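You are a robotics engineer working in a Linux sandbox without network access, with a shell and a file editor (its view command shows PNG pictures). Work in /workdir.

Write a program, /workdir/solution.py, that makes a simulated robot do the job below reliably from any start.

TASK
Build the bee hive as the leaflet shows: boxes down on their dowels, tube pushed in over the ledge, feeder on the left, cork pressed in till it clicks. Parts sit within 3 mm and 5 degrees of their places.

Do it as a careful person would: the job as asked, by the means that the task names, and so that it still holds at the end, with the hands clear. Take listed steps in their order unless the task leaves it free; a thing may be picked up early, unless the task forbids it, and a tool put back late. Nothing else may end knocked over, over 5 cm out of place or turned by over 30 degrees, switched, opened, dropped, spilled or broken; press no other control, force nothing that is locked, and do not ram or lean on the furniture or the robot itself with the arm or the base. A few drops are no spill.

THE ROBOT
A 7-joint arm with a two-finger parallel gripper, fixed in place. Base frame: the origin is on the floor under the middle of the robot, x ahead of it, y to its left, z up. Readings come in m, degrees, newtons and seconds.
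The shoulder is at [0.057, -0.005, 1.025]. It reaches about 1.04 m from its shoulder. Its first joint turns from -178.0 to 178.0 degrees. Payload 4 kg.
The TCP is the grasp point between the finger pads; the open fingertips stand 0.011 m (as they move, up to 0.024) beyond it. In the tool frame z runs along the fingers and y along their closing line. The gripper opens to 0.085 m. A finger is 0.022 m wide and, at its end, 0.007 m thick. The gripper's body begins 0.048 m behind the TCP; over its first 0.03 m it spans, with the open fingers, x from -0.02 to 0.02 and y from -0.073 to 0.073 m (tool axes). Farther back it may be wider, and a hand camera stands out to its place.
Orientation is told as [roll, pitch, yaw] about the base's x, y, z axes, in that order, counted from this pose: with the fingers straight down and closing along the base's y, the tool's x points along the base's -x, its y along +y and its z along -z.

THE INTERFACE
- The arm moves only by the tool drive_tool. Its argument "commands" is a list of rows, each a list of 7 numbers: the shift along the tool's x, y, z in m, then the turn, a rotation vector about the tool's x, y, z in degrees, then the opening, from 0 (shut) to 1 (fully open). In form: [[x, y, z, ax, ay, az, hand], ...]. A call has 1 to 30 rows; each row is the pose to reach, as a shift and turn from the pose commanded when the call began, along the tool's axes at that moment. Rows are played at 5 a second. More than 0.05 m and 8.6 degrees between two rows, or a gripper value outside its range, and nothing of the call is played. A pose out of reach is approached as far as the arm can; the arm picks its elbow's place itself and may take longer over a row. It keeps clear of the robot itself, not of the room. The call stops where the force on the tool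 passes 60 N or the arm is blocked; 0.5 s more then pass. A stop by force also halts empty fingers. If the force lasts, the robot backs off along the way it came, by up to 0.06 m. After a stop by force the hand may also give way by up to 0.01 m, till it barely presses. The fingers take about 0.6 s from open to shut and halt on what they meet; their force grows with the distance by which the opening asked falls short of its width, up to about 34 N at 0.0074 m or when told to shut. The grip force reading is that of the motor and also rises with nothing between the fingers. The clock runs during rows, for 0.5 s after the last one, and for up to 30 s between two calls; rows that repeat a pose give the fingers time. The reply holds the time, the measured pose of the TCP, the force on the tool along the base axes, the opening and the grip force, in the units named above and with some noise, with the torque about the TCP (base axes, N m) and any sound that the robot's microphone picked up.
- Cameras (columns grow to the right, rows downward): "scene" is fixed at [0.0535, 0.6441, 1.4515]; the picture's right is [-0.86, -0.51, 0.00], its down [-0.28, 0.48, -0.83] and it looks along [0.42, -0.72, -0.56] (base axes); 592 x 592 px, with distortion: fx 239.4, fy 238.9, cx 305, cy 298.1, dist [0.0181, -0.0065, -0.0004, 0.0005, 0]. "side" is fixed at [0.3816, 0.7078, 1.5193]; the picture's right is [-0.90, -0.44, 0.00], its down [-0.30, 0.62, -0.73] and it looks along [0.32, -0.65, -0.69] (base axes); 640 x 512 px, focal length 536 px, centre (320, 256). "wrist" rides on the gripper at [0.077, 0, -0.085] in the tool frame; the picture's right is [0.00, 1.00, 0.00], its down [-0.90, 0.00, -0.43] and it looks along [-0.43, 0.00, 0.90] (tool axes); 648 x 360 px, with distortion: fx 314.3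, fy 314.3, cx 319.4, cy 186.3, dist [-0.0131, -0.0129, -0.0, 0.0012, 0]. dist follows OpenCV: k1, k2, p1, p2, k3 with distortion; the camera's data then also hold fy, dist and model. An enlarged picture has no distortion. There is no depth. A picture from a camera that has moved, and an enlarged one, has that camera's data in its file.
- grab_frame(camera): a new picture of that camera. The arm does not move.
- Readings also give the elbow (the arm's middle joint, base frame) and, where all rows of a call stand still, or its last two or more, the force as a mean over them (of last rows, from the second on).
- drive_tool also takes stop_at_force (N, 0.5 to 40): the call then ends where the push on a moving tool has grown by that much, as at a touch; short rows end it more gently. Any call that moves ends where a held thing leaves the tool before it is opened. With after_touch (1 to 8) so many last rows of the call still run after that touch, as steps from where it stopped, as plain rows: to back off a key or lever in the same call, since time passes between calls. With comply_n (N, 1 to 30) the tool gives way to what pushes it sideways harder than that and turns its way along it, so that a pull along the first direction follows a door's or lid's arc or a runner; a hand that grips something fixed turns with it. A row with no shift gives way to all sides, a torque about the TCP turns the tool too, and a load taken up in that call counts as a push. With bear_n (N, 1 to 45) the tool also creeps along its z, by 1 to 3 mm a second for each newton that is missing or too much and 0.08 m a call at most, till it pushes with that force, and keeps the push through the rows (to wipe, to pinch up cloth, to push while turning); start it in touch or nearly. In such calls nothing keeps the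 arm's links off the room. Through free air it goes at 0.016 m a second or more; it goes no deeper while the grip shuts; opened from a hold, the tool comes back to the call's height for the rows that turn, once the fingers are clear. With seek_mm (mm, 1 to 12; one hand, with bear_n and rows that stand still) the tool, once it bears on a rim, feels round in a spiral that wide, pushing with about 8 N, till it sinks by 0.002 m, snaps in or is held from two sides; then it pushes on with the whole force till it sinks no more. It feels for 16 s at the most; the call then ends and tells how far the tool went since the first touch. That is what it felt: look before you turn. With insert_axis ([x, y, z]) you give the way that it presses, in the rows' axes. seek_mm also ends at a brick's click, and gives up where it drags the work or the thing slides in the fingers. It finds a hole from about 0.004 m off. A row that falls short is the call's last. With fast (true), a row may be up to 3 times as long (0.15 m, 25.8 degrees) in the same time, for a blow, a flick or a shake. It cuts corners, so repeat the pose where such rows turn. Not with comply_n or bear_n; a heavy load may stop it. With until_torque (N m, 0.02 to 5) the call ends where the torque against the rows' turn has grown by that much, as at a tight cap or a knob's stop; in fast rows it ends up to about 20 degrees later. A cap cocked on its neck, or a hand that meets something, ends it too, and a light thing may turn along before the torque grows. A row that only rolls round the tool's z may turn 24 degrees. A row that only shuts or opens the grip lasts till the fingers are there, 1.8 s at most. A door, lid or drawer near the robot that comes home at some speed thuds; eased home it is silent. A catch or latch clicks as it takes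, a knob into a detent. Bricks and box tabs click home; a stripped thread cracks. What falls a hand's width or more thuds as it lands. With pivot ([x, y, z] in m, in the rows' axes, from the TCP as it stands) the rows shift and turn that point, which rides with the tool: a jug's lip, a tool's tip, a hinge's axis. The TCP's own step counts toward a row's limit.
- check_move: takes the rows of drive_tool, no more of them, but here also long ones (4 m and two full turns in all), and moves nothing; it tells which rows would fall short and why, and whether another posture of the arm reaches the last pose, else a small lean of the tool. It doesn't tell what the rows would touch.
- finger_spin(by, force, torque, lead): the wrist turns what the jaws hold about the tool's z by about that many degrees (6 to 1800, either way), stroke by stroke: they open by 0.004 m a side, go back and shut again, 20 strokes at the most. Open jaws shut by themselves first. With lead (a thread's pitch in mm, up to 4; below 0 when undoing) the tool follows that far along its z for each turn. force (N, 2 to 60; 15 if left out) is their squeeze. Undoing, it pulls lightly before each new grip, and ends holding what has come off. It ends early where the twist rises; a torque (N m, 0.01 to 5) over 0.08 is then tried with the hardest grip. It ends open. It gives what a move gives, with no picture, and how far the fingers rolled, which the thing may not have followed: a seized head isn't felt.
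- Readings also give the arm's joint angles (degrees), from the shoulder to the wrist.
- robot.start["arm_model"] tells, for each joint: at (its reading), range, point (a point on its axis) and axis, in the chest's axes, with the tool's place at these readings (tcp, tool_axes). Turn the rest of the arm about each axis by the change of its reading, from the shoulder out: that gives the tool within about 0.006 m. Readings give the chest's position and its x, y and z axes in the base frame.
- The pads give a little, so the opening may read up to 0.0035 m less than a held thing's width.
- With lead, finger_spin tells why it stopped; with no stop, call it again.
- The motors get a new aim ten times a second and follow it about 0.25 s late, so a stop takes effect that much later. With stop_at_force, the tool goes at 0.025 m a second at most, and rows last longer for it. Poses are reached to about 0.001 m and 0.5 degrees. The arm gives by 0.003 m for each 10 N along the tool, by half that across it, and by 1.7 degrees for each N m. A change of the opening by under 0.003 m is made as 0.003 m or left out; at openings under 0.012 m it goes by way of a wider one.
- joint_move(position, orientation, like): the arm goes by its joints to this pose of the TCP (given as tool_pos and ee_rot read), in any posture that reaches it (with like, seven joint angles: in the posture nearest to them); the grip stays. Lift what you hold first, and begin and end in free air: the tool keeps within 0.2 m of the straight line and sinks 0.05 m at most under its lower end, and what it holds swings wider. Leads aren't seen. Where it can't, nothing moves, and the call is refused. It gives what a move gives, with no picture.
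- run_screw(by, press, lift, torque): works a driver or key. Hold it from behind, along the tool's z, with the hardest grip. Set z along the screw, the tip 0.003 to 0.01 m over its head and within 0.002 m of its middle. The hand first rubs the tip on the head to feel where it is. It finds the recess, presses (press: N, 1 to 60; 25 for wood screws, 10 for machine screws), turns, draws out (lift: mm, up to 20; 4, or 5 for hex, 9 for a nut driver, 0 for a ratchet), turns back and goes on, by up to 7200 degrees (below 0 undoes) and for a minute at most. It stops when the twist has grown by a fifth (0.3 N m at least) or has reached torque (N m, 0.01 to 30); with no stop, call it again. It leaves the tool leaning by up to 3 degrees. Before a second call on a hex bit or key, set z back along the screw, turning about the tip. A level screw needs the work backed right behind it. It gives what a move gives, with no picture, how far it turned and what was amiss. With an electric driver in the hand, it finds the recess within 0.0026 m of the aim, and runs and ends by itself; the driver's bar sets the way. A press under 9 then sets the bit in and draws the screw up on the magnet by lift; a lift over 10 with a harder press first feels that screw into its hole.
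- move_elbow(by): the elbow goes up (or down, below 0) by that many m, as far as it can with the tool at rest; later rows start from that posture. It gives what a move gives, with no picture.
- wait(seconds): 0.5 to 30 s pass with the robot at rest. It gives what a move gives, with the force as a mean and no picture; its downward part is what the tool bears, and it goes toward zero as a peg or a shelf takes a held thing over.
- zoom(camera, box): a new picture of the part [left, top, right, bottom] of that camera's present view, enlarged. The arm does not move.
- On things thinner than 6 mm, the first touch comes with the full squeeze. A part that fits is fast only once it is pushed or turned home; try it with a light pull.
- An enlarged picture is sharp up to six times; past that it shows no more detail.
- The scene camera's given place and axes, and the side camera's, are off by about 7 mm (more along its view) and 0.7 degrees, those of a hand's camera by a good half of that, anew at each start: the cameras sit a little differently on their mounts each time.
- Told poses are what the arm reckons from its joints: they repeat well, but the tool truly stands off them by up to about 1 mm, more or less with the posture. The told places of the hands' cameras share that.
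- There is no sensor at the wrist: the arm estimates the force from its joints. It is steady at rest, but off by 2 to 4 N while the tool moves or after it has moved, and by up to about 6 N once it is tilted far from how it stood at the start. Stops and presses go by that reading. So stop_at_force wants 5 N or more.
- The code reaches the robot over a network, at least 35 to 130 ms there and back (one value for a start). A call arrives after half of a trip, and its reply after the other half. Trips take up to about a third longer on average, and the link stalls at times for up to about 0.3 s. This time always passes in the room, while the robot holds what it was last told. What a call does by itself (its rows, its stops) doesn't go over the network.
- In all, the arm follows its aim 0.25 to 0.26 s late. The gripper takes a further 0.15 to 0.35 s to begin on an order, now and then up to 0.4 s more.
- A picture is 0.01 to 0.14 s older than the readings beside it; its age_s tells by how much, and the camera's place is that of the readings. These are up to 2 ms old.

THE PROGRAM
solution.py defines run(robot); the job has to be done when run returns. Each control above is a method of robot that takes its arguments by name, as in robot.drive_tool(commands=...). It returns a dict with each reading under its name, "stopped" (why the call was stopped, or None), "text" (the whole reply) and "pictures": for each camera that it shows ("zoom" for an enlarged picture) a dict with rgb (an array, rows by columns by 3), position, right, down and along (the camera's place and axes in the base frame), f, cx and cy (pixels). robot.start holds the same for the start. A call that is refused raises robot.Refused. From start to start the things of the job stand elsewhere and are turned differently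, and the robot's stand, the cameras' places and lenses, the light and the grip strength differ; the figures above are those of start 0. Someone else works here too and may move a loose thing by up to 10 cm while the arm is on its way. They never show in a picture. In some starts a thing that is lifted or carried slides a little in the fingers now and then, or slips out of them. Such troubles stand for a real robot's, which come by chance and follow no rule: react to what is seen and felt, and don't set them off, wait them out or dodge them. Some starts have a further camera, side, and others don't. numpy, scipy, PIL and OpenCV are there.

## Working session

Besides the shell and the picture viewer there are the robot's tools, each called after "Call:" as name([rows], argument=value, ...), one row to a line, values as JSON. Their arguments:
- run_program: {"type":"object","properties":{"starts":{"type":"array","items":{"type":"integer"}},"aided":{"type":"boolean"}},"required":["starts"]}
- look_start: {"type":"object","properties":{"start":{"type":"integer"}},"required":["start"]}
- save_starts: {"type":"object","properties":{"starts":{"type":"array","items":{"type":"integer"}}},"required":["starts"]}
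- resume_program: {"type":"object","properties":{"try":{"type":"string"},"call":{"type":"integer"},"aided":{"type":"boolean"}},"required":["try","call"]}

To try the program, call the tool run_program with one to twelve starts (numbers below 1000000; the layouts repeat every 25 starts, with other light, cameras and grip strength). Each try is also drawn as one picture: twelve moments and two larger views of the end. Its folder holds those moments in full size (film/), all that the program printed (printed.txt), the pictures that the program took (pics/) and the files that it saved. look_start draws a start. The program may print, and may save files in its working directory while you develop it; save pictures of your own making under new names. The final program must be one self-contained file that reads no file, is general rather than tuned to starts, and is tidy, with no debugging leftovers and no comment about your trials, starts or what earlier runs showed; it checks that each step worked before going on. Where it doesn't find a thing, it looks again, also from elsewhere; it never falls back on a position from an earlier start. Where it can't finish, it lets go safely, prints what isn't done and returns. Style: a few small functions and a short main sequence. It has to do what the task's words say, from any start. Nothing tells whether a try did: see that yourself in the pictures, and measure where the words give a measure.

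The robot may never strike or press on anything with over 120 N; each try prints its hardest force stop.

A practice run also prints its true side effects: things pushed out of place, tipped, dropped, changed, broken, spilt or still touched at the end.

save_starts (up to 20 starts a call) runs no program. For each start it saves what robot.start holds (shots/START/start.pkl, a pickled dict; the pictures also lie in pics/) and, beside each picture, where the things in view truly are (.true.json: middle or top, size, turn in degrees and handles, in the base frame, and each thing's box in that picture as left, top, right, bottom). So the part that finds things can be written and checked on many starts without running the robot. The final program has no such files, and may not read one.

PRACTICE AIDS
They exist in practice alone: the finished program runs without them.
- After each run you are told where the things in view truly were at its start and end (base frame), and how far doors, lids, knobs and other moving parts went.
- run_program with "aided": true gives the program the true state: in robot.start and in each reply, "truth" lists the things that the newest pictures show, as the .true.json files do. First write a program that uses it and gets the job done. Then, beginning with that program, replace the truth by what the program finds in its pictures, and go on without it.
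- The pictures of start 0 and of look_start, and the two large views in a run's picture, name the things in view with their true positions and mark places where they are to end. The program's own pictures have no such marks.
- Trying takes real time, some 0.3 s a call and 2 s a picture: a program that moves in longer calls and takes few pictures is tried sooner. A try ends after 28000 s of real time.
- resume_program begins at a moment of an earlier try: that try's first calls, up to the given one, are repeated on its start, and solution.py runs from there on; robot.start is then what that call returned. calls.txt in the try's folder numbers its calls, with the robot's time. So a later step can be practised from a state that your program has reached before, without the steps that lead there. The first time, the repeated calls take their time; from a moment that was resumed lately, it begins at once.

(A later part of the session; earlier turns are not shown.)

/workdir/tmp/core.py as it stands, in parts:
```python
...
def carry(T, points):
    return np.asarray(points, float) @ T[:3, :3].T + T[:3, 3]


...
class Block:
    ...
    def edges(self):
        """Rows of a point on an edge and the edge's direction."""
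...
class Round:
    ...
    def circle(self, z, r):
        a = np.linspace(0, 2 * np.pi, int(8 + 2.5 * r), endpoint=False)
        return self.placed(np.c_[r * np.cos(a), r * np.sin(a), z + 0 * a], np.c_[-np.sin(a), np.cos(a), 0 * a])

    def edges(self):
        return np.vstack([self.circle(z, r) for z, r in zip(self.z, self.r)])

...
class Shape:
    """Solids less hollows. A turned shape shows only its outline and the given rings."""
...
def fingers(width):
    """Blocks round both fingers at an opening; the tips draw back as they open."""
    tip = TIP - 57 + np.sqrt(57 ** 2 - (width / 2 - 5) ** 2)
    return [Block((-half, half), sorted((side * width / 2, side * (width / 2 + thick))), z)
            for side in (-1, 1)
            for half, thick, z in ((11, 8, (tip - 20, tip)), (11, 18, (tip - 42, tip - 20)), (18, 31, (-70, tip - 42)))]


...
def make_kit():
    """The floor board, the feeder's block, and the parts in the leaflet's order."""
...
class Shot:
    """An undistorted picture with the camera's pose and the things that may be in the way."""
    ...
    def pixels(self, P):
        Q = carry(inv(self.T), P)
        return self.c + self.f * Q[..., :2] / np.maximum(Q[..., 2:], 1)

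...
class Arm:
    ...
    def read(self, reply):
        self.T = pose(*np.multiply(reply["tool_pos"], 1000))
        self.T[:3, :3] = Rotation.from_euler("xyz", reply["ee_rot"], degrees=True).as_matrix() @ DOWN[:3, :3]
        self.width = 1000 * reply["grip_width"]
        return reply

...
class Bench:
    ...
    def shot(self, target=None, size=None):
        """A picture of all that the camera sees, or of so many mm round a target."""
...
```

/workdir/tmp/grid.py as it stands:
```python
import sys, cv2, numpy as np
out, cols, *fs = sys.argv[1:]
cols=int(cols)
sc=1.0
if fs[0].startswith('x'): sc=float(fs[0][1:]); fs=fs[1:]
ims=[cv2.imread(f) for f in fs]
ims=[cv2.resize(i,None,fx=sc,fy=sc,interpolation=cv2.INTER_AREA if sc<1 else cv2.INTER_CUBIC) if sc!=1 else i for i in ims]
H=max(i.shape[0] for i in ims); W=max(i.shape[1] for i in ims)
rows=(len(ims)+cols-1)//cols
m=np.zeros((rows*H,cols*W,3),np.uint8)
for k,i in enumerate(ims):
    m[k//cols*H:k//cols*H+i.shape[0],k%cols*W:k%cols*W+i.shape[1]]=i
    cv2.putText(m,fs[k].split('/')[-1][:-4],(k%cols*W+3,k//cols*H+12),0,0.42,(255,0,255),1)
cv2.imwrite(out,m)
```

```bash
cd /workdir && cut -c1-260 runs/008_start0/log.txt; echo; cut -c1-260 runs/008_start2/log.txt; ls runs/008_start0 | tr '\n' ' '
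```

```text
[  1     8]     joint_move {'position': [0.55, 0, 1.23], 'orientation': [0, 35, 180], 'like': [0, 10, 0, 70, 0, 60, 0]} pos [0.5501, 0.0001, 1.2304] F [-1.5, -1.4, 2.1] M [0.15, -0.09, 0.09] w 0.0851  
[  3    10]     drive_tool {} pos [0.5607, -0.0003, 1.2354] F [-1.0, -0.3, 1.9] M [-0.15, 0.12, 0.13] w 0.0851  mean force: [-0.72, -0.44, 1.94]
[  5    10]     recognise floor board [905. -64.] 0.48
[  6    10]     recognise floor board [674.  -7.] 1.00
[  8    18]     drive_tool {} pos [0.6019, -0.0073, 0.942] F [-1.2, -0.3, 2.3] M [-0.01, -0.04, 0.05] w 0.0851  mean force: [-1.45, -0.39, 2.52]
[ 11    23]     drive_tool {} pos [0.6533, 0.0118, 0.9467] F [-0.4, -0.1, 2.5] M [-0.12, -0.04, 0.11] w 0.0851  mean force: [-0.38, -0.11, 2.54]
[ 14    26]     drive_tool {} pos [0.6316, 0.0296, 0.9429] F [-2.0, -0.1, 1.1] M [0.02, -0.27, 0.11] w 0.0851  mean force: [-1.93, -0.06, 1.07]
[ 18    35]     drive_tool {} pos [0.6526, -0.0278, 0.9462] F [0.4, -0.4, 1.3] M [0.01, 0.07, 0.03] w 0.0851  mean force: [0.05, -0.14, 1.45]
[ 21    39]     drive_tool {} pos [0.6311, -0.0449, 0.9421] F [-0.6, -0.4, 1.4] M [0.0, 0.04, 0.01] w 0.0851  mean force: [-0.82, -0.34, 1.2]
[ 22    39] calibrate ('mount', array([ 0.59,  0.54, -6.79,  0.  ,  0.29,  0.08]), 'floor', array([670.99, -10.52, 769.36,   0.  ,   0.  ,   0.29])) fits [1. 1. 1.] cpu 5.8
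[ 24    46]     drive_tool {} pos [0.5599, 0.0006, 1.2344] F [-0.5, -0.8, 1.6] M [0.11, 0.15, 0.1] w 0.0851  mean force: [-0.41, -1.03, 1.73]
[ 26    46]     recognise lower honey box [908. -70.] 0.89
[ 26    46]     recognise upper honey box [908. -70.] 0.89
[ 27    46]     recognise upper honey box [ 626. -229.] 0.86
[ 28    46]     recognise nest box [608. 182.] 0.82
[ 29    46]     recognise brood box [788. 194.] 0.96
[ 30    46]     recognise lid [416. 137.] 0.17
[ 31    46]     recognise lid [ 416. -139.] 0.16
[ 32    46]     recognise lid [ 605. -436.] 0.94
[ 33    46]     recognise entrance tube [761. 443.] 0.43
[ 33    46]     recognise cork [761. 443.] 0.46
[ 33    46]     recognise feeder [761. 443.] 0.78
[ 34    46]     recognise entrance tube [533. 326.] 0.98
[ 34    46]     recognise cork [533. 326.] 0.56
[ 35    46]     recognise cork [617. 359.] 0.92
[ 36    46]     recognise feeder block [719. 326.] 0.65
[ 38    69]     drive_tool {} pos [0.5505, 0.1805, 0.9262] F [0.2, -1.2, 0.9] M [0.14, 0.18, 0.09] w 0.0851  mean force: [0.01, -0.97, 0.96]
[ 39    69]     recognise nest box [597. 198.] 0.97
[ 39    69] locate nest box at [597.06 199.48 739.15  -0.07  -0.02  96.46] off goal [-72.86 210.36 -30.21  -0.07  -0.02  96.17] err [ 1.03 -0.51 -0.35] yawerr 0.5 tilt 0 fits [0.97 0.98 0.98] cpu 18.8
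[ 40    69] check_neighbours [0.92 0.89] fits [0.89 0.92] cpu 0.3
[ 40    69] plan nest box final True pick 0.2 [537. 193. 788.  -0.  -0. 276.] place 0.0 [671.  49. 818.  -0.   0. 180.] fits [] cpu 1.0
[ 42    77]     drive_tool {} pos [0.5371, 0.1927, 0.8381] F [-1.2, -0.7, 1.1] M [0.12, -0.15, 0.01] w 0.0346  mean force: [-0.84, -0.86, 0.76]
[ 44    80]     drive_tool {'stop_at_force': 10} pos [0.5371, 0.1933, 0.7875] F [0.3, 0.8, 1.8] M [-0.09, 0.06, 0.15] w 0.0346  
[ 45    81]     drive_tool {} pos [0.5374, 0.1923, 0.789] F [-0.6, 0.0, 2.0] M [-0.02, -0.05, -0.01] w 0.0346  mean force: [-0.53, 0.04, 2.06]
[ 46    83]     drive_tool {} pos [0.5374, 0.1923, 0.789] F [-0.6, -0.3, -0.3] M [0.05, 0.04, -0.01] w 0.0198  mean force: [-0.84, 0.31, 1.87]
[ 47    84] pick width 19.8 fits [0.95] cpu 0.5
[ 51    91]     drive_tool {} pos [0.6705, 0.0496, 0.8518] F [-0.3, -1.0, -1.3] M [0.21, -0.09, 0.08] w 0.0198  mean force: [-0.27, -1.09, -1.8]
[ 52    91] check_hold change [ 1.46  0.35  1.23 -0.18  0.25 -0.28] off goal [ 1.83  0.   31.98  0.22 -0.35  0.29] w 19.8 err [ 1.63 -0.62 -1.16] yawerr 0.6 tilt 1 fits [0.54 0.85 0.85] cpu 0.8
[ 53    94]     drive_tool {} pos [0.6691, 0.0495, 0.8348] F [-1.9, -1.2, -0.4] M [0.27, -0.28, 0.06] w 0.0198  mean force: [-1.89, -1.17, -0.72]
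[ 54    94] check_hold change [ 0.06 -0.03 -0.53  0.22  0.11  0.03] off goal [-0.17 -0.37 15.8  -0.06 -0.25 -0.24] w 19.8 err [ 1.69 -0.85 -1.34] yawerr 0.1 tilt 0 fits [0.68 0.84 0.84] cpu 0.8
[ 55   100]     drive_tool {'stop_at_force': 8} pos [0.6698, 0.0497, 0.8189] F [0.2, 0.8, 3.7] M [0.0, 0.22, 0.02] w 0.0198  
[ 56   100] check_hold change [-0.28  0.33  2.72 -0.94  0.03 -0.21] off goal [ 0.39 -1.2  -1.73 -1.1  -0.17 -0.02] w 19.8 err [ 1.29 -1.12 -2.87] yawerr 0.3 tilt 0 fits [0.75 0.75 0.88] cpu 0.9
[ 57   102]     drive_tool {} pos [0.6695, 0.0496, 0.8188] F [0.3, -0.6, 2.4] M [0.03, 0.02, 0.0] w 0.0346  mean force: [0.25, -0.63, 2.43]
[ 60   108]     drive_tool {} pos [0.645, -0.0541, 0.9554] F [0.9, -2.3, 2.7] M [0.24, 0.17, 0.03] w 0.0851  mean force: [0.7, -1.65, 2.29]
[ 61   108] locate nest box at [670.85 -10.44 768.86  -0.01   0.08   0.06] off goal [-0.14  0.07 -0.5  -0.01  0.08 -0.23] err [ 0.9  -0.44 -0.64] yawerr 0.1 tilt 0 fits [0.95 0.95] cpu 0.6
[ 63   114]     drive_tool {} pos [0.5598, 0.3531, 0.9128] F [-1.4, -1.4, 1.7] M [0.21, -0.1, -0.03] w 0.0851  mean force: [-1.66, -0.81, 1.89]
[ 64   114]     recognise entrance tube [536. 336.] 0.98
[ 64   114] locate entrance tube at [ 558.75  349.82  749.92  110.07   30.05 -110.07] off goal [ -45.02  360.39   67.7     0.12   47.31 -173.66] err [ 1.36 -0.39 -0.1 ] yawerr -179.5 tilt 15 fits [0.96 0.97 0.98] cpu 1.5
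[ 65   114] check_neighbours [0.69] fits [0.69] cpu 0.3
[ 65   114] plan entrance tube final True pick 0.0 [524. 329. 766.  -0.   0. 211.] place 0.0 [586. -11. 811.  -0.   0. 180.] fits [] cpu 0.5
[ 67   120]     drive_tool {} pos [0.5241, 0.3289, 0.8168] F [-0.5, -0.4, 2.0] M [0.04, 0.09, -0.11] w 0.0355  mean force: [-0.38, -0.33, 1.92]
[ 69   123]     drive_tool {'stop_at_force': 10} pos [0.5248, 0.3299, 0.7656] F [0.4, -1.1, 1.6] M [0.03, 0.21, 0.06] w 0.0355  
[ 70   124]     drive_tool {} pos [0.5241, 0.3289, 0.7669] F [-0.5, -1.2, 1.2] M [0.09, 0.08, -0.09] w 0.0355  mean force: [-0.32, -1.18, 1.08]
[ 71   126]     drive_tool {} pos [0.5241, 0.3288, 0.7668] F [-0.4, -1.2, 1.2] M [0.1, 0.08, -0.11] w 0.0208  mean force: [-0.43, -1.07, 1.19]
[ 72   127] pick width 20.8 fits [0.96] cpu 0.4
[ 76   133]     drive_tool {} pos [0.5384, -0.0106, 0.8116] F [-0.7, -0.4, 1.3] M [0.03, -0.04, 0.05] w 0.0208  mean force: [-0.81, -0.49, 1.36]
[ 77   133] check_hold change [ 1.5   0.26  0.34 -0.02 -2.34 -0.2 ] off goal [  -1.74   -0.26   46.64   -3.22    0.21 -179.77] w 20.8 err [ 1.26 -0.88 -0.8 ] yawerr -173.1 tilt 15 fits [0.82 0.82 0.82] cpu 0.5
[ 78   135]     drive_tool {} pos [0.5533, -0.0106, 0.8117] F [-2.4, 1.0, 1.4] M [-0.12, -0.31, 0.06] w 0.0208  mean force: [-2.12, 0.37, 1.5]
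[ 79   135] check_hold change [-0.59  0.16  0.41 -0.02  2.27 -0.  ] off goal [   1.09   -0.44   31.54    3.48    0.07 -179.93] w 20.8 err [ 0.37 -1.01  0.07] yawerr -1.1 tilt 15 fits [0.73 0.75 0.77] cpu 0.5
[ 80   137]     drive_tool {} pos [0.5544, -0.0103, 0.8124] F [0.5, -0.8, 1.0] M [0.05, 0.17, -0.02] w 0.0208  mean force: [0.01, -0.7, 1.34]
[ 81   137] check_hold change [ 0.43 -0.04 -0.06  0.   -1.43 -0.01] off goal [ -0.86  -0.03  30.82   2.37  -0.09 179.8 ] w 20.8 err [ 1.08 -0.6  -1.19] yawerr 175.0 tilt 15 fits [0.73 0.73 0.73] cpu 0.5
[ 82   139]     drive_tool {} pos [0.554, -0.0099, 0.8123] F [-0.7, 0.4, 1.5] M [-0.17, -0.08, -0.04] w 0.0208  mean force: [-0.61, 0.34, 1.52]
[ 83   139] check_hold change [ 0.07 -0.23  0.11  0.02  0.27 -0.07] off goal [   0.23    0.55   30.65    0.41    0.19 -179.9 ] w 20.8 err [ 1.24 -0.04 -0.9 ] yawerr -32.1 tilt 15 fits [0.7  0.7  0.74] cpu 0.5
[ 84   147]     drive_tool {'stop_at_force': 35} pos [0.5859, -0.0104, 0.8119] F [-23.1, -0.9, 8.1] M [-0.09, 0.03, 0.06] w 0.0208  
[ 85   147] check_hold change [-0.12  0.18 -0.55 -0.02  1.04 -0.04] off goal [   0.01   -0.16   -0.74   -0.47    0.26 -179.78] w 20.8 err [ 0.63 -0.74 -0.91] yawerr -149.0 tilt 15 fits [0.7  0.71 0.72] cpu 0.5
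[ 86   150]     drive_tool {} pos [0.5858, -0.0103, 0.8118] F [-1.6, 0.7, 1.4] M [-0.31, -0.13, 0.02] w 0.0355  mean force: [-1.83, 0.55, 1.38]
[ 90   157]     drive_tool {} pos [0.6268, 0.0303, 0.9524] F [0.0, 0.9, 0.8] M [-0.08, 0.14, 0.0] w 0.0848  mean force: [-0.13, 0.2, 0.48]
[ 91   157] locate entrance tube at [ 627.46   -9.9   797.78  130.7     0.84 -122.51] off goal [   2.86    0.58   -0.57    5.94    1.45 -179.68] err [ 1.52 -0.35  1.08] yawerr -3.9 tilt 15 fits [0.89 0.89] cpu 0.4
[ 92   157] check_neighbours TROUBLE something near it has been moved fits [0.46 0.85]
[ 94   162]     drive_tool {} pos [0.5603, 0.0003, 1.2354] F [-0.3, 0.2, 1.1] M [-0.02, 0.18, 0.08] w 0.0848  mean force: [-0.24, 0.16, 1.2]
[ 96   162]     recognise lid [416. 137.] 0.16
[ 97   162]     recognise lid [ 416. -142.] 0.15
[ 98   162]     recognise lid [ 605. -436.] 0.94
[100   172]     drive_tool {} pos [0.625, -0.0532, 0.9534] F [0.1, 0.1, 0.4] M [0.02, 0.11, -0.09] w 0.0848  mean force: [-0.02, 0.01, 0.71]
[101   172] locate entrance tube at [ 626.9   -11.18  798.15 -131.55    0.44  121.94] off goal [  3.22  -0.69  -0.    -6.95   1.1  179.61] err [ 0.98 -0.88  1.16] yawerr 1.9 tilt 15 fits [0.94 0.95 0.95] cpu 5.4
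[102   172] check_neighbours TROUBLE something near it has been moved fits [0.   0.87 0.96 0.97]
[104   177]     drive_tool {} pos [0.5594, 0.0, 1.2355] F [-0.4, 0.1, 1.6] M [0.01, 0.23, 0.0] w 0.0848  mean force: [-0.66, -0.07, 1.46]
[106   177]     recognise cork [617. 359.] 0.91
[108   183]     drive_tool {} pos [0.63, -0.0125, 0.9586] F [-0.4, -0.6, 1.3] M [0.07, -0.05, -0.12] w 0.0848  mean force: [-0.39, -0.4, 1.18]
[109   183] locate entrance tube at [ 626.72  -10.52  796.16  130.04    0.26 -124.14] off goal [   1.23   -0.03    0.17    4.31    0.33 -179.93] err [ 0.75 -0.64 -0.07] yawerr -1.6 tilt 15 fits [0.91 0.92 0.92] cpu 1.9
[111   187]     drive_tool {} pos [0.7449, 0.1888, 0.9266] F [-2.0, -0.9, 2.3] M [0.01, -0.11, -0.06] w 0.0848  mean force: [-1.79, -0.79, 2.26]
[112   187]     recognise brood box [794. 202.] 0.89
[112   187] locate TROUBLE its front can't be told fits [0.89 0.89 0.89 0.89]
[114   193]     drive_tool {} pos [0.7687, 0.1582, 0.9258] F [1.2, 0.4, 0.8] M [-0.13, 0.3, -0.02] w 0.0848  mean force: [0.94, 0.37, 1.15]
[115   193]     recognise brood box [794. 202.] 0.91
[115   193] locate TROUBLE its front can't be told fits [0.91 0.91 0.92 0.92]
[117   200]     drive_tool {} pos [0.7496, 0.2274, 0.9261] F [-0.7, -1.0, 0.9] M [0.09, -0.17, 0.05] w 0.0848  mean force: [-0.53, -0.78, 0.85]
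[118   200]     recognise brood box [794. 202.] 0.91
[118   200] locate TROUBLE its front can't be told fits [0.91 0.91 0.91 0.92]
[120   206]     drive_tool {} pos [0.745, 0.1884, 0.9255] F [-0.1, -0.2, 2.1] M [0.05, 0.2, 0.02] w 0.0848  mean force: [0.03, -0.54, 1.81]
[121   206]     recognise brood box [794. 202.] 0.90
[121   206] locate TROUBLE its front can't be told fits [0.9 0.9 0.9 0.9]
[123   212]     drive_tool {} pos [0.7688, 0.159, 0.926] F [0.0, -0.7, 2.2] M [-0.05, 0.18, 0.05] w 0.0848  mean force: [-0.06, -0.75, 2.15]
[124   212]     recognise brood box [794. 202.] 0.90
[124   212] locate TROUBLE its front can't be told fits [0.9  0.9  0.91 0.91]
[126   219]     drive_tool {} pos [0.7494, 0.2274, 0.9258] F [-0.4, -1.8, 1.3] M [0.22, 0.02, 0.14] w 0.0848  mean force: [-0.23, -1.54, 1.24]
[127   219]     recognise brood box [794. 202.] 0.93
[127   219] locate TROUBLE its front can't be told fits [0.92 0.92 0.93 0.93]

[  1     8]     joint_move {'position': [0.55, 0, 1.23], 'orientation': [0, 35, 180], 'like': [0, 10, 0, 70, 0, 60, 0]} pos [0.55, -0.0002, 1.2298] F [1.3, 0.5, 0.0] M [0.0, 0.23, -0.26] w 0.0851  
[  3    10]     drive_tool {} pos [0.5603, -0.0001, 1.2358] F [1.0, 1.0, -0.4] M [-0.08, 0.21, -0.14] w 0.0851  mean force: [0.96, 1.0, -0.39]
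[  5    10]     recognise floor board [ 806. -169.] 0.47
[  6    10]     recognise floor board [623. -16.] 1.00
[  8    18]     drive_tool {} pos [0.5516, -0.0129, 0.9448] F [1.4, -0.5, 0.4] M [0.08, 0.27, -0.02] w 0.0851  mean force: [1.36, -0.52, 0.34]
[ 11    23]     drive_tool {} pos [0.6036, 0.0066, 0.9506] F [-0.9, -1.0, -0.5] M [0.14, -0.08, -0.15] w 0.0851  mean force: [-0.94, -0.93, -0.61]
[ 14    26]     drive_tool {} pos [0.5827, 0.0233, 0.9457] F [0.8, -0.5, 0.2] M [0.01, 0.18, -0.03] w 0.0851  mean force: [0.99, -0.45, 0.19]
[ 18    35]     drive_tool {} pos [0.6017, -0.0345, 0.9496] F [-0.1, -0.1, 0.1] M [-0.11, 0.0, -0.12] w 0.0851  mean force: [-0.03, -0.12, 0.06]
[ 21    38]     drive_tool {} pos [0.5801, -0.051, 0.9473] F [0.2, -0.1, -0.1] M [0.0, 0.09, -0.11] w 0.0851  mean force: [0.25, 0.07, 0.01]
[ 22    38] calibrate ('mount', array([-3.92,  0.36, -3.57, -0.07,  0.18,  0.15]), 'floor', array([620.33, -10.48, 769.59,   0.  ,   0.  ,   0.29])) fits [0.98 1.   1.  ] cpu 5.9
[ 24    46]     drive_tool {} pos [0.5608, -0.0006, 1.2347] F [1.8, 0.9, 0.0] M [-0.02, 0.31, -0.21] w 0.0851  mean force: [1.8, 0.72, 0.02]
[ 26    46]     recognise lower honey box [ 803. -169.] 0.96
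[ 26    46]     recognise upper honey box [ 803. -169.] 0.96
[ 27    46]     recognise upper honey box [ 542. -178.] 0.70
[ 28    46]     recognise nest box [545. 200.] 0.58
[ 29    46]     recognise brood box [710. 203.] 0.99
[ 30    46]     recognise lid [ 605. -376.] 0.71
[ 31    46]     recognise entrance tube [794. 356.] 0.35
[ 31    46]     recognise cork [794. 356.] 0.45
[ 31    46]     recognise feeder [794. 356.] 0.79
[ 32    46]     recognise entrance tube [1007.  323.] 0.60
[ 32    46]     recognise cork [1007.  323.] 0.70
[ 33    46]     recognise entrance tube [557. 338.] 0.93
[ 34    46]     recognise feeder block [668. 326.] 0.68
[ 36    66]     drive_tool {} pos [0.4836, 0.2656, 1.2342] F [0.8, 0.8, 1.3] M [-0.07, 0.12, 0.06] w 0.0851  mean force: [0.71, 1.24, 1.39]
[ 38    66]     recognise nest box [527. 224.] 0.85
[ 40    72]     drive_tool {} pos [0.4777, 0.1999, 0.9271] F [-0.2, -0.2, -0.2] M [-0.03, 0.0, 0.1] w 0.0851  mean force: [-0.18, 0.02, -0.21]
[ 41    72]     recognise nest box [523. 222.] 0.95
[ 41    72] locate nest box at [521.95 222.69 739.44  -0.03   0.02  -2.09] off goal [-97.21 233.65 -30.15  -0.03   0.02  -2.38] err [-0.04 -0.3  -0.06] yawerr -0.1 tilt 0 fits [0.99 0.99 0.99] cpu 17.9
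[ 42    72] check_neighbours [0.56] fits [0.56] cpu 0.3
[ 42    72] plan nest box final True pick 0.0 [520. 163. 788.  -0.   0. 178.] place 0.0 [621. -70. 819.  -0.   0. 180.] fits [] cpu 1.0
[ 44    79]     drive_tool {} pos [0.5198, 0.1625, 0.839] F [-0.3, -0.4, -0.5] M [0.02, 0.09, 0.09] w 0.0344  mean force: [-0.29, -0.25, -0.53]
[ 46    82]     drive_tool {'stop_at_force': 10} pos [0.5193, 0.1628, 0.7886] F [0.3, 0.9, 1.1] M [0.01, -0.05, 0.01] w 0.0344  
[ 47    84]     drive_tool {} pos [0.5193, 0.1629, 0.7884] F [-0.2, 0.5, -0.3] M [0.11, -0.04, -0.02] w 0.0344  mean force: [-0.17, 0.45, -0.22]
[ 48    85]     drive_tool {} pos [0.5193, 0.1629, 0.7885] F [0.7, -0.9, -0.6] M [0.39, -0.2, -0.07] w 0.02  mean force: [0.16, 0.26, 0.04]
[ 49    87] pick width 20.0 fits [0.94] cpu 0.4
[ 53    93]     drive_tool {} pos [0.6206, -0.0702, 0.8516] F [0.6, 0.7, -1.7] M [-0.3, 0.19, 0.0] w 0.02  mean force: [0.58, 0.7, -1.7]
[ 54    93] check_hold change [-0.14  0.39  0.22  0.59  0.31 -0.16] off goal [-0.13  0.09 33.2   0.39 -0.21  0.07] w 20.0 err [ 0.08 -0.59 -0.71] yawerr 0.4 tilt 0 fits [0.67 0.86 0.86] cpu 0.8
[ 55    96]     drive_tool {} pos [0.6212, -0.0695, 0.8346] F [0.6, 0.2, -1.7] M [-0.04, 0.29, -0.09] w 0.02  mean force: [0.76, 0.1, -1.57]
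[ 56    96] check_hold change [-0.16  0.21  2.64  1.23  1.59  0.48] off goal [ 1.73  1.16 14.67  1.42 -1.71 -0.4 ] w 20.0 err [ 0.14 -0.06 -2.27] yawerr -0.1 tilt 0 fits [0.55 0.65 0.65] cpu 1.0
[ 57    98]     drive_tool {} pos [0.6216, -0.0698, 0.8375] F [0.7, -0.2, -2.6] M [-0.17, 0.29, 0.14] w 0.02  mean force: [0.57, -0.08, -2.61]
[ 58    98] check_hold change [ 0.15  0.08 -2.45 -1.41 -1.52 -0.48] off goal [-1.51 -1.21 17.36 -1.19  1.92  0.5 ] w 20.0 err [-0.16 -1.06 -0.58] yawerr -0.2 tilt 3 fits [0.87 0.87 0.88] cpu 0.9
[ 59   102]     drive_tool {} pos [0.6211, -0.0697, 0.8354] F [0.3, -0.1, -1.9] M [-0.19, 0.16, 0.12] w 0.02  mean force: [0.11, -0.08, -2.11]
[ 60   102] check_hold change [ 0.12  0.06 -0.52 -0.17 -0.13  0.11] off goal [ 0.4  -0.3  16.68 -0.25 -0.05 -0.03] w 20.0 err [ 0.7  -0.64 -0.23] yawerr 0.3 tilt 0 fits [0.54 0.85 0.85] cpu 0.9
[ 61   104]     drive_tool {} pos [0.621, -0.0701, 0.8337] F [0.8, -0.6, -1.8] M [-0.15, 0.22, 0.05] w 0.02  mean force: [0.7, -0.51, -1.77]
[ 62   104] check_hold change [-0.3  -0.18  0.02 -0.07 -0.01  0.02] off goal [ 0.01 -0.56 14.89 -0.32 -0.04 -0.05] w 20.0 err [ 0.31 -0.87 -0.02] yawerr 0.2 tilt 0 fits [0.57 0.88 0.88] cpu 0.9
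[ 63   106]     drive_tool {} pos [0.6207, -0.07, 0.835] F [0.4, 0.4, -3.2] M [-0.13, 0.17, 0.03] w 0.02  mean force: [0.41, 0.18, -3.05]
[ 64   111]     drive_tool {'stop_at_force': 8} pos [0.621, -0.0697, 0.8184] F [0.1, 0.2, 0.3] M [0.07, 0.03, 0.0] w 0.02 STOP stopped in row 20: the force on the tool changed by as much as was asked; the commanded pose now lies on the row's line, as far along
[ 65   111] check_hold change [ 0.19 -0.26  3.33  1.42  1.42  0.07] off goal [ 1.08  1.41 -1.74  1.6  -1.36 -0.13] w 20.0 err [ 0.68  0.09 -2.67] yawerr 0.1 tilt 0 fits [0.78 0.78 0.79] cpu 0.9
[ 66   114]     drive_tool {} pos [0.6209, -0.0697, 0.8184] F [0.7, 0.2, -0.1] M [0.09, 0.05, -0.01] w 0.0344  mean force: [0.65, 0.07, -0.14]
[ 69   120]     drive_tool {} pos [0.5942, -0.0528, 0.9553] F [1.2, 1.5, -0.7] M [-0.08, 0.21, 0.02] w 0.0851  mean force: [1.11, 1.6, -0.65]
[ 70   120] locate nest box at [620.7  -10.22 768.88  -0.19  -0.03   0.39] off goal [ 0.38  0.26 -0.71 -0.19 -0.03  0.11] err [ 0.69 -0.12 -0.62] yawerr 0.4 tilt 0 fits [0.9 0.9] cpu 0.6
[ 72   125]     drive_tool {} pos [0.5922, 0.3406, 0.9133] F [2.8, -0.7, -1.3] M [0.15, 0.47, -0.12] w 0.0851  mean force: [2.59, -0.55, -1.18]
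[ 73   125]     recognise entrance tube [563. 339.] 0.94
[ 73   125] locate entrance tube at [ 589.89  335.37  750.18 -119.27   15.71  119.27] off goal [-43.56 345.85 -15.55   0.09  24.1  178.2 ] err [ 0.78 -0.89  0.16] yawerr -180.0 tilt 15 fits [0.94 0.96 0.96] cpu 1.6
[ 74   125] check_neighbours [] fits [] cpu 0.3
[ 74   125] plan entrance tube final True pick 0.0 [551. 346. 767.   0.   0. 165.] place 0.0 [536. -11. 811.  -0.  -0. 180.] fits [] cpu 0.6
[ 76   131]     drive_tool {} pos [0.5507, 0.3466, 0.8164] F [0.4, -0.4, -0.1] M [0.05, 0.07, 0.03] w 0.0355  mean force: [0.31, -0.39, -0.23]
[ 78   134]     drive_tool {'stop_at_force': 10} pos [0.5494, 0.3457, 0.7659] F [0.2, 0.1, 1.6] M [0.05, 0.07, 0.14] w 0.0355  
[ 79   135]     drive_tool {} pos [0.5505, 0.3462, 0.7661] F [-0.1, 0.3, 0.3] M [-0.03, 0.04, 0.13] w 0.0355  mean force: [-0.09, 0.27, 0.35]
[ 80   137]     drive_tool {} pos [0.5505, 0.3462, 0.766] F [-0.1, 0.4, 0.3] M [-0.05, 0.04, 0.12] w 0.0208  mean force: [-0.15, 0.34, 0.29]
[ 81   139] pick width 20.8 fits [0.95] cpu 0.3
[ 85   146]     drive_tool {} pos [0.4883, -0.0105, 0.8112] F [1.3, -0.2, 1.9] M [0.1, 0.25, 0.0] w 0.0208  mean force: [1.32, -0.05, 1.86]
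[ 86   146] check_hold change [-0.07  1.02 -1.57 -0.08 -0.67 -0.37] off goal [   1.03   -0.45   47.99   -0.94    0.27 -179.81] w 20.8 err [-0.29 -0.47  0.11] yawerr -146.1 tilt 14 fits [0.9 0.9 0.9] cpu 0.5
[ 87   149]     drive_tool {} pos [0.5046, -0.0106, 0.8095] F [-0.9, 0.6, -0.5] M [-0.21, -0.04, -0.08] w 0.0208  mean force: [-0.66, 0.7, -0.42]
[ 88   149] check_hold change [-0.32 -0.43  0.71  0.02  0.4  -0.09] off goal [ -0.75  -0.1   31.85  -0.48  -0.42 179.97] w 20.8 err [-0.16 -1.06 -1.08] yawerr -24.8 tilt 14 fits [0.79 0.79 0.79] cpu 0.5
[ 89   151]     drive_tool {} pos [0.5056, -0.0103, 0.8112] F [0.7, 0.3, -0.7] M [-0.18, 0.16, -0.01] w 0.0208  mean force: [0.49, 0.33, -0.75]
[ 90   151] check_hold change [ 0.19  0.    0.05 -0.    0.18  0.12] off goal [  0.88  -0.12  30.71  -0.46   0.55 179.47] w 20.8 err [-0.01 -0.78 -0.44] yawerr 47.0 tilt 15 fits [0.81 0.81 0.81] cpu 0.5
[ 91   153]     drive_tool {} pos [0.5056, -0.0104, 0.8105] F [1.2, 0.2, -0.3] M [-0.03, 0.34, 0.08] w 0.0208  mean force: [1.1, 0.24, -0.36]
[ 92   153] check_hold change [ 0.3   0.02 -0.11 -0.    0.03  0.08] off goal [   0.1    -0.14   30.48    0.02    0.1  -179.83] w 20.8 err [ 0.21 -0.99 -0.09] yawerr -82.7 tilt 14 fits [0.83 0.84 0.84] cpu 0.5
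[ 93   160]     drive_tool {'stop_at_force': 35} pos [0.5371, -0.0098, 0.8102] F [-22.6, 0.3, 8.2] M [-0.26, -0.09, -0.03] w 0.0208  
[ 94   160] check_hold change [-0.42  0.38 -0.74 -0.02  1.06  0.17] off goal [   0.1    -0.43   -0.21   -0.98   -0.46 -179.6 ] w 20.8 err [-0.09 -0.91  0.21] yawerr -135.5 tilt 14 fits [0.8  0.83 0.83] cpu 0.4
[ 95   163]     drive_tool {} pos [0.5369, -0.0097, 0.8102] F [-1.1, 0.9, 0.4] M [-0.19, -0.21, -0.01] w 0.0352  mean force: [-1.31, 1.0, 0.58]
[ 99   170]     drive_tool {} pos [0.5764, 0.0303, 0.952] F [-0.9, -0.3, 0.2] M [-0.01, -0.13, 0.12] w 0.0848  mean force: [-0.85, -0.37, 0.26]
[100   170] locate entrance tube at [ 577.05   -9.81  797.97  130.19    0.23 -122.89] off goal [   3.12    0.61   -0.36    5.13    0.61 -179.53] err [ 1.09 -0.18  1.46] yawerr -10.5 tilt 15 fits [0.95 0.95] cpu 0.4
[101   170] check_neighbours TROUBLE something near it has been moved fits [0.38 0.9  0.92]
[103   175]     drive_tool {} pos [0.5603, 0.0009, 1.2345] F [0.9, -0.6, 0.3] M [0.21, 0.09, 0.01] w 0.0848  mean force: [0.97, -0.64, 0.47]
[105   175]     recognise lid [ 605. -376.] 0.71
[107   182]     drive_tool {} pos [0.5751, -0.0525, 0.9538] F [-0.8, 1.7, 0.4] M [-0.51, -0.21, 0.03] w 0.0848  mean force: [-0.86, 1.72, 0.39]
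[108   182] locate entrance tube at [ 576.66  -11.97  798.66 -131.89    1.48  122.19] off goal [   3.8    -1.55    0.04    6.8    -1.9  -179.51] err [ 0.74 -1.61  1.66] yawerr -8.3 tilt 15 fits [0.71 0.97 0.97] cpu 2.5
[109   182] check_neighbours [0.95 0.86] fits [0.86 0.95] cpu 0.5
[109   182] plan entrance tube final True pick 0.2 [535. -11. 812.  -1.  -4. 179.] place 0.0 [536. -11. 811.  -0.  -0. 180.] fits [] cpu 0.6
[111   188]     drive_tool {} pos [0.5309, -0.0116, 0.8622] F [0.5, 1.0, -0.4] M [-0.09, 0.15, 0.07] w 0.0352  mean force: [0.64, 0.99, 0.02]
[113   191]     drive_tool {'stop_at_force': 10} pos [0.5349, -0.0108, 0.8117] F [1.2, 0.0, 1.7] M [-0.14, 0.09, 0.11] w 0.0352  
[114   192]     drive_tool {} pos [0.5351, -0.0107, 0.8118] F [1.2, 0.0, 1.7] M [-0.15, 0.11, 0.14] w 0.0352  mean force: [1.13, -0.01, 1.69]
[115   194]     drive_tool {} pos [0.5345, -0.011, 0.8117] F [0.1, 0.8, 0.9] M [-0.06, 0.21, 0.08] w 0.0208  mean force: [0.72, 0.62, 0.85]
[116   195] pick width 20.8 fits [0.92] cpu 0.4
[120   200]     drive_tool {} pos [0.4888, -0.0106, 0.8128] F [-1.6, 0.8, 9.9] M [-0.03, -0.07, 0.14] w 0.0208  mean force: [-1.99, 0.87, 10.05]
[121   200] check_hold TROUBLE it can't be made out in the fingers fits [0.44 0.46 0.49]
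calls.pkl calls.txt film film.png log.txt pics printed.txt solution.py v004_scan.jpg v005_identify.jpg v006_identify.jpg v009_face.jpg v012_face.jpg v015_face.jpg v019_face.jpg v022_face.jpg v025_scan.jpg v026_identify.jpg v027_identify.jpg v028_identify.jpg v029_identify.jpg v030_identify.jpg v031_identify.jpg v032_identify.jpg v033_identify.jpg v034_identify.jpg v035_identify.jpg v036_identify.jpg v039_face.jpg v040_check_neighbours.jpg v043_pick.jpg v052_check_hold.jpg v054_check_hold.jpg v056_check_hold.jpg v061_face.jpg v064_face.jpg v065_check_neighbours.jpg v068_pick.jpg v077_check_hold.jpg v079_check_hold.jpg v081_check_hold.jpg v083_check_hold.jpg v085_check_hold.jpg v091_face.jpg v092_check_neighbours.jpg v095_scan.jpg v096_identify.jpg v097_identify.jpg v098_identify.jpg v101_face.jpg v102_check_neighbours.jpg v105_scan.jpg v106_identify.jpg v109_face.jpg v112_face.jpg v115_face.jpg v118_face.jpg v121_face.jpg v124_face.jpg v127_face.jpg 
```

```bash
cd /workdir && A=runs/008_start0; B=runs/008_start2; python3 tmp/grid.py tmp/a.png 2 $B/v054_check_hold.jpg $B/v056_check_hold.jpg $B/v065_check_hold.jpg $A/v083_check_hold.jpg $A/v085_check_hold.jpg $A/v091_face.jpg $A/v112_face.jpg $A/v092_check_neighbours.jpg
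```

```text
(no output)
```

View /workdir/tmp/a.png

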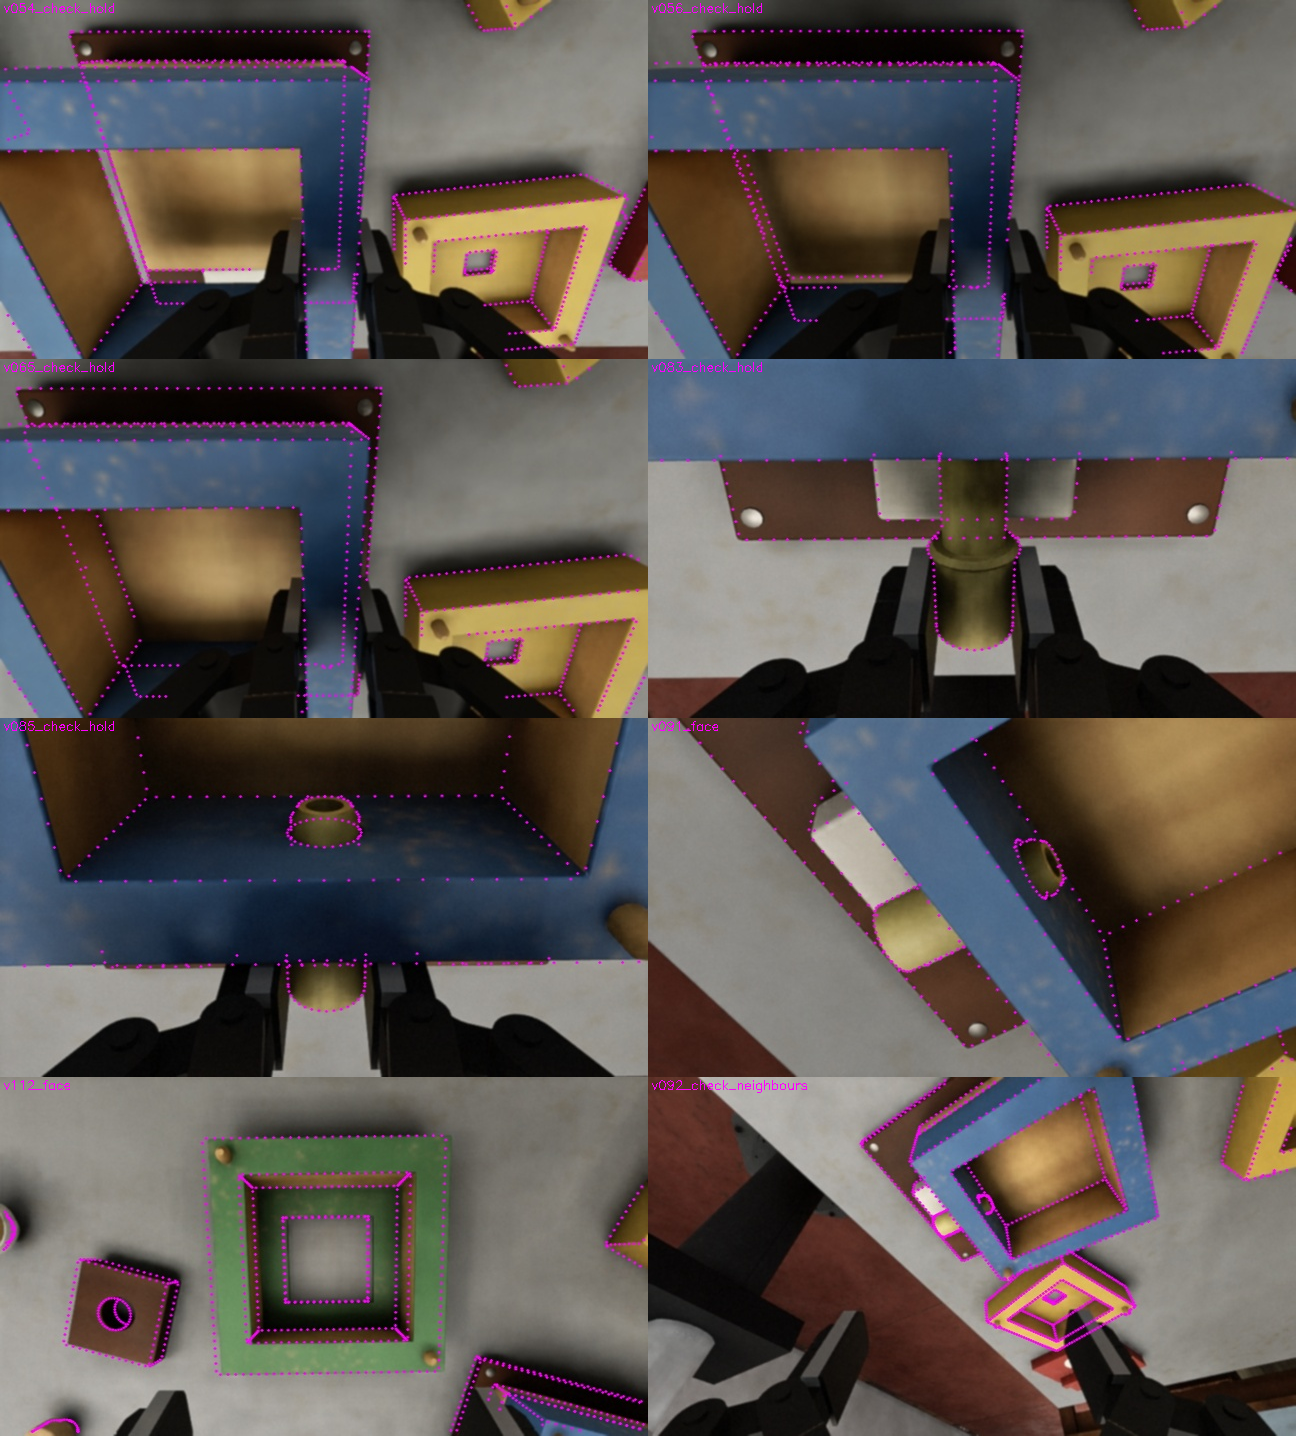

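```bash
cd /workdir && R=runs/006_start0; python3 tmp/grid.py tmp/a.png 2 runs/008_start0/pics/112_zoom.png $R/18_green.png $R/19_green.png $R/20_yellow.png $R/21_yellow.png $R/22_yellow.png
```

```text
[ WARN:0@0.010] global loadsave.cpp:275 findDecoder imread_('runs/008_start0/pics/112_zoom.png'): can't open/read file: check file path/integrity
Traceback (most recent call last):
  File "/workdir/tmp/grid.py", line 8, in <module>
    H=max(i.shape[0] for i in ims); W=max(i.shape[1] for i in ims)
  File "/workdir/tmp/grid.py", line 8, in <genexpr>
    H=max(i.shape[0] for i in ims); W=max(i.shape[1] for i in ims)
          ^^^^^^^
AttributeError: 'NoneType' object has no attribute 'shape'
```

View /workdir/tmp/a.png

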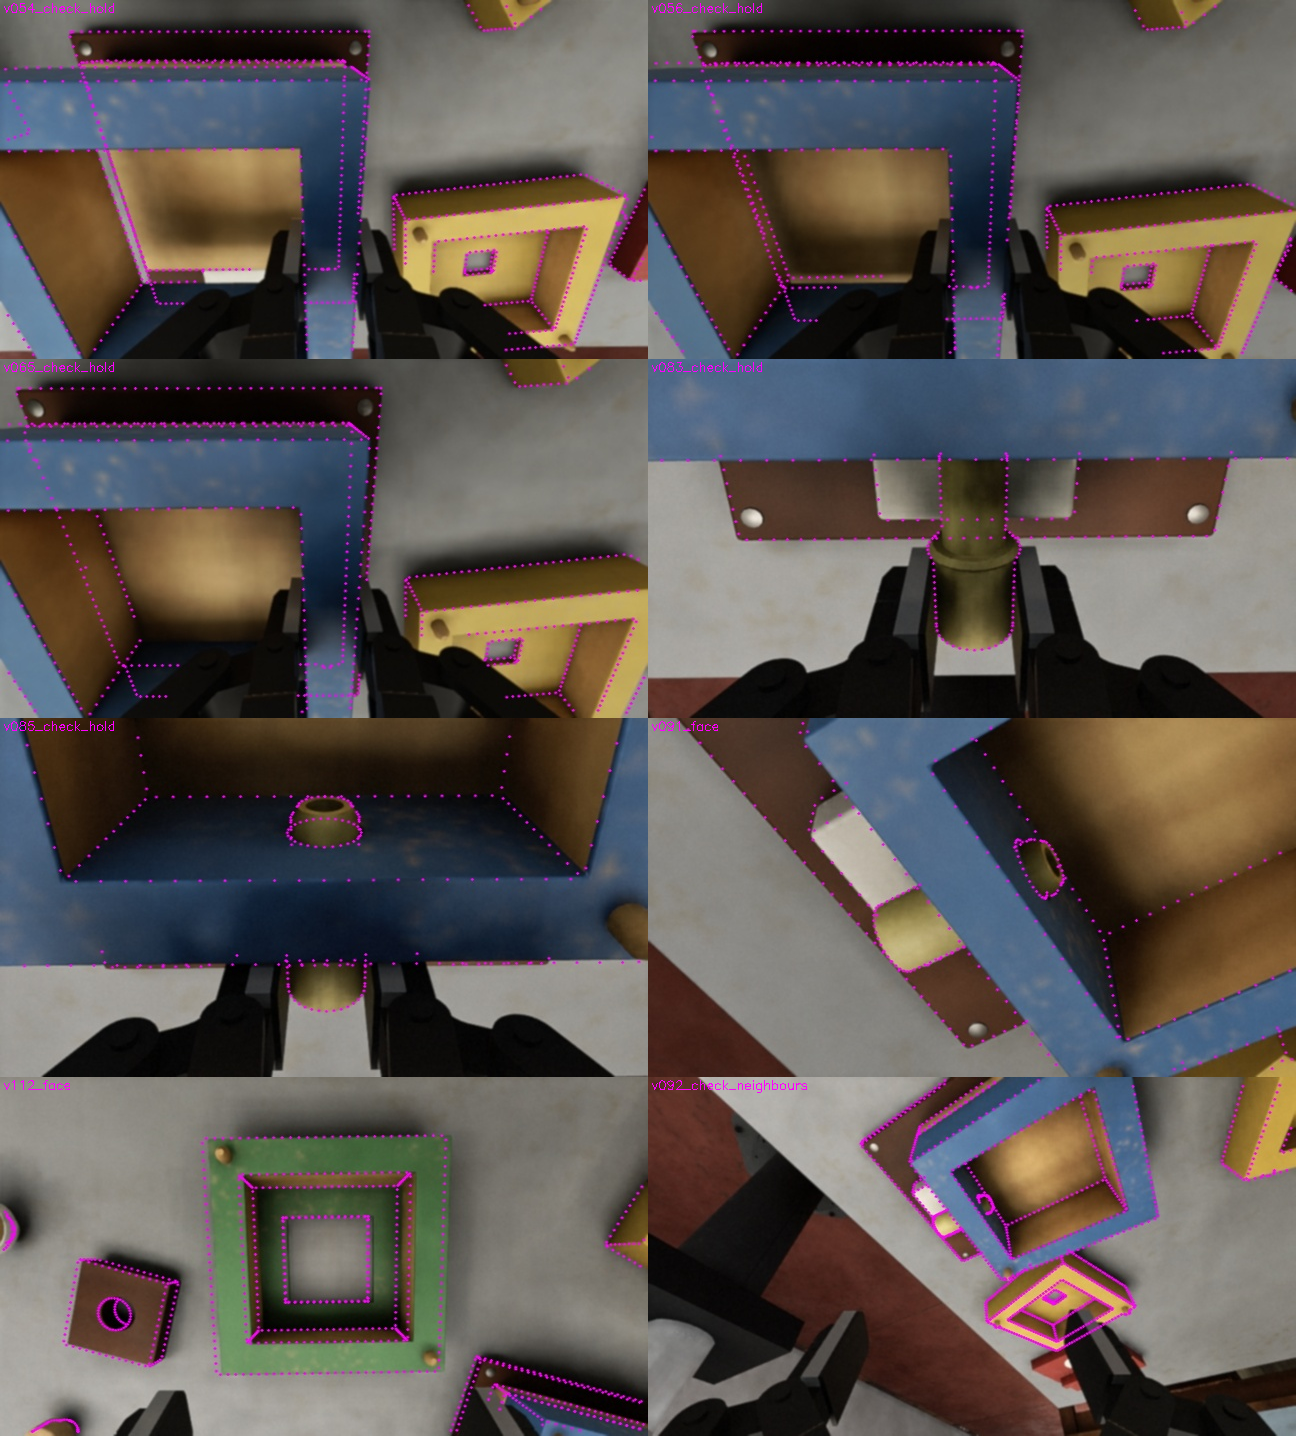

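```bash
cd /workdir && ls runs/008_start0/pics | grep png | tr '\n' ' '; R=runs/006_start0; python3 tmp/grid.py tmp/a.png 2 $R/18_green.png $R/19_green.png $R/20_yellow.png $R/21_yellow.png
```

```text
000_scene.png 000_side.png 000_wrist.png 005_zoom.png 006_zoom.png 007_zoom.png 011_zoom.png 015_zoom.png 018_zoom.png 023_zoom.png 027_zoom.png 031_zoom.png 032_zoom.png 033_zoom.png 034_zoom.png 036_zoom.png 037_zoom.png 038_zoom.png 039_zoom.png 041_zoom.png 042_zoom.png 043_zoom.png 045_zoom.png 049_zoom.png 050_zoom.png 054_zoom.png 065_zoom.png 067_zoom.png 071_zoom.png 077_zoom.png 081_zoom.png 082_zoom.png 085_zoom.png 096_zoom.png 098_zoom.png 100_zoom.png 103_zoom.png 106_zoom.png 113_zoom.png 114_zoom.png 117_zoom.png 118_zoom.png 119_zoom.png 121_zoom.png 124_zoom.png 125_zoom.png 129_zoom.png 130_zoom.png 133_zoom.png 137_zoom.png 140_zoom.png 144_zoom.png 147_zoom.png 151_zoom.png 154_zoom.png 
```

View /workdir/tmp/a.png

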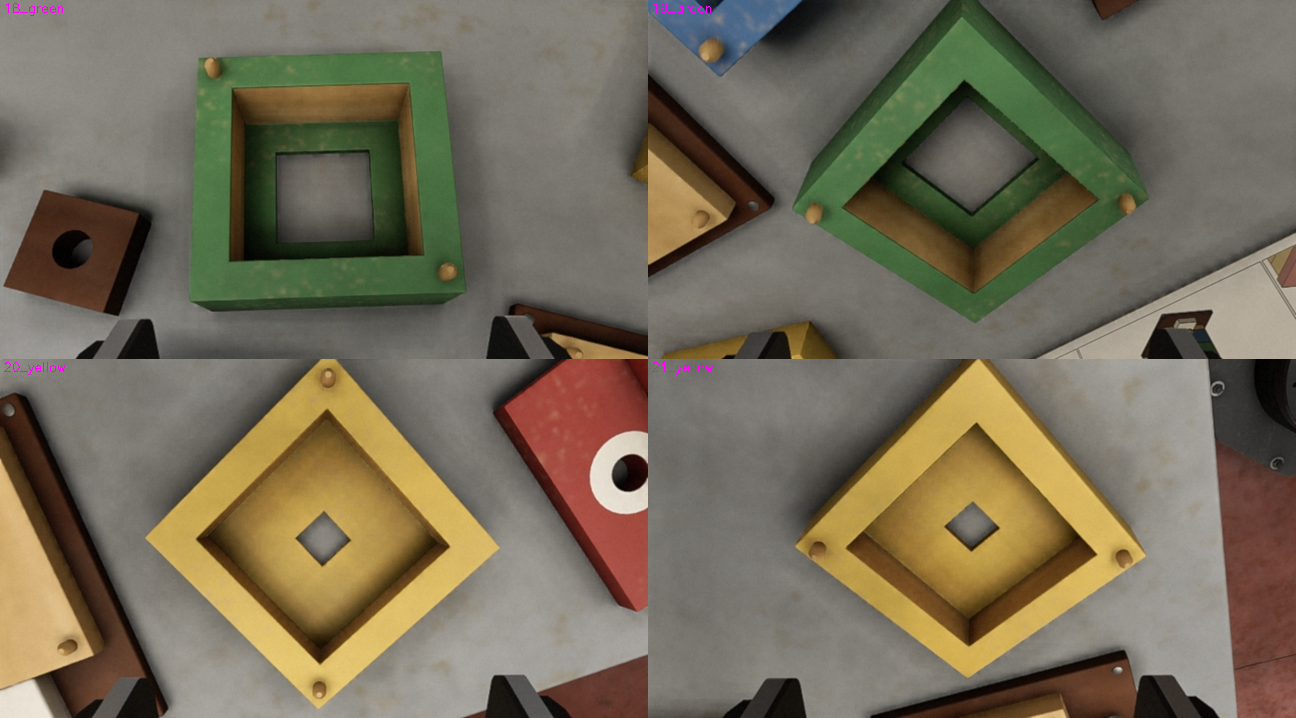

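```bash
cd /workdir && cat > tmp/replay.py <<'EOF'
import sys, pickle, glob, time
exec(open('/workdir/tmp/core.py').read())
np.set_printoptions(suppress=True, precision=2, linewidth=170)
class Run:
    def __init__(s, d):
        s.d = d; x = pickle.load(open(d + '/calls.pkl', 'rb')); s.calls, s.shots = x['calls'], x['shots']
        s.files = dict(zip([i + 1 for i, c in enumerate(s.calls) if c[0] == 'zoom'], sorted(glob.glob(d + '/pics/*_zoom.png'))))
    def get(s, i):
        m = s.shots[i]; floor, block, parts = make_kit(); things = [floor, block] + parts
        for t in things: t.T = m['things'][t.name]
        data = dict(s.calls[i - 1][2]['pictures']['zoom'], rgb=cv2.imread(s.files[i])[..., ::-1])
        screens = [(Shape(fingers(m['width'])), m['tool'])] + [(t.shape, t.T) for t in things if t.T is not None and t.name != m['load']]
        return Shot(data, m['mount'], m['grey'], screens), {t.name: t for t in things}, m
    def truth(s, i): return s.calls[i - 1][2].get('truth')
def draw(shot, items, gain=1):
    im = np.uint8(np.clip(shot.rgb * gain, 0, 255))[..., ::-1].copy()
    for shape, T in items:
        for u in shot.pixels(carry(T, shot.edges(shape, T)[:, :3])): cv2.circle(im, tuple(np.int32(u * 16)), 13, (255, 0, 255), -1, cv2.LINE_AA, 4)
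    return im
def mont(ims, cols=2, name='/workdir/tmp/a.png'):
    ims = ims + [0 * ims[0]] * (-len(ims) % cols)
    cv2.imwrite(name, np.vstack([np.hstack(ims[i:i + cols]) for i in range(0, len(ims), cols)]))
EOF
cat > tmp/t.py <<'EOF'
exec(open('tmp/replay.py').read())
A, B = Run('runs/008_start0'), Run('runs/008_start2')
ims=[]
for R,i in ((A,92),(A,68),(A,83)):
    sh,th,m=R.get(i); ims.append(draw(sh,[sh.screens[0]],2))
for R,i,n in ((B,32,'cork'),(B,31,'feeder'),(A,36,'feeder block')):
    sh,th,m=R.get(i); T=R.shots[40]['things'][n]; ims.append(draw(sh,[(th[n].shape,T)],1.3))
mont(ims)
EOF
python3 tmp/t.py
```

```text
Traceback (most recent call last):
  File "/workdir/tmp/t.py", line 7, in <module>
    sh,th,m=R.get(i); T=R.shots[40]['things'][n]; ims.append(draw(sh,[(th[n].shape,T)],1.3))
                        ~~~~~~~^^^^
KeyError: 40
```

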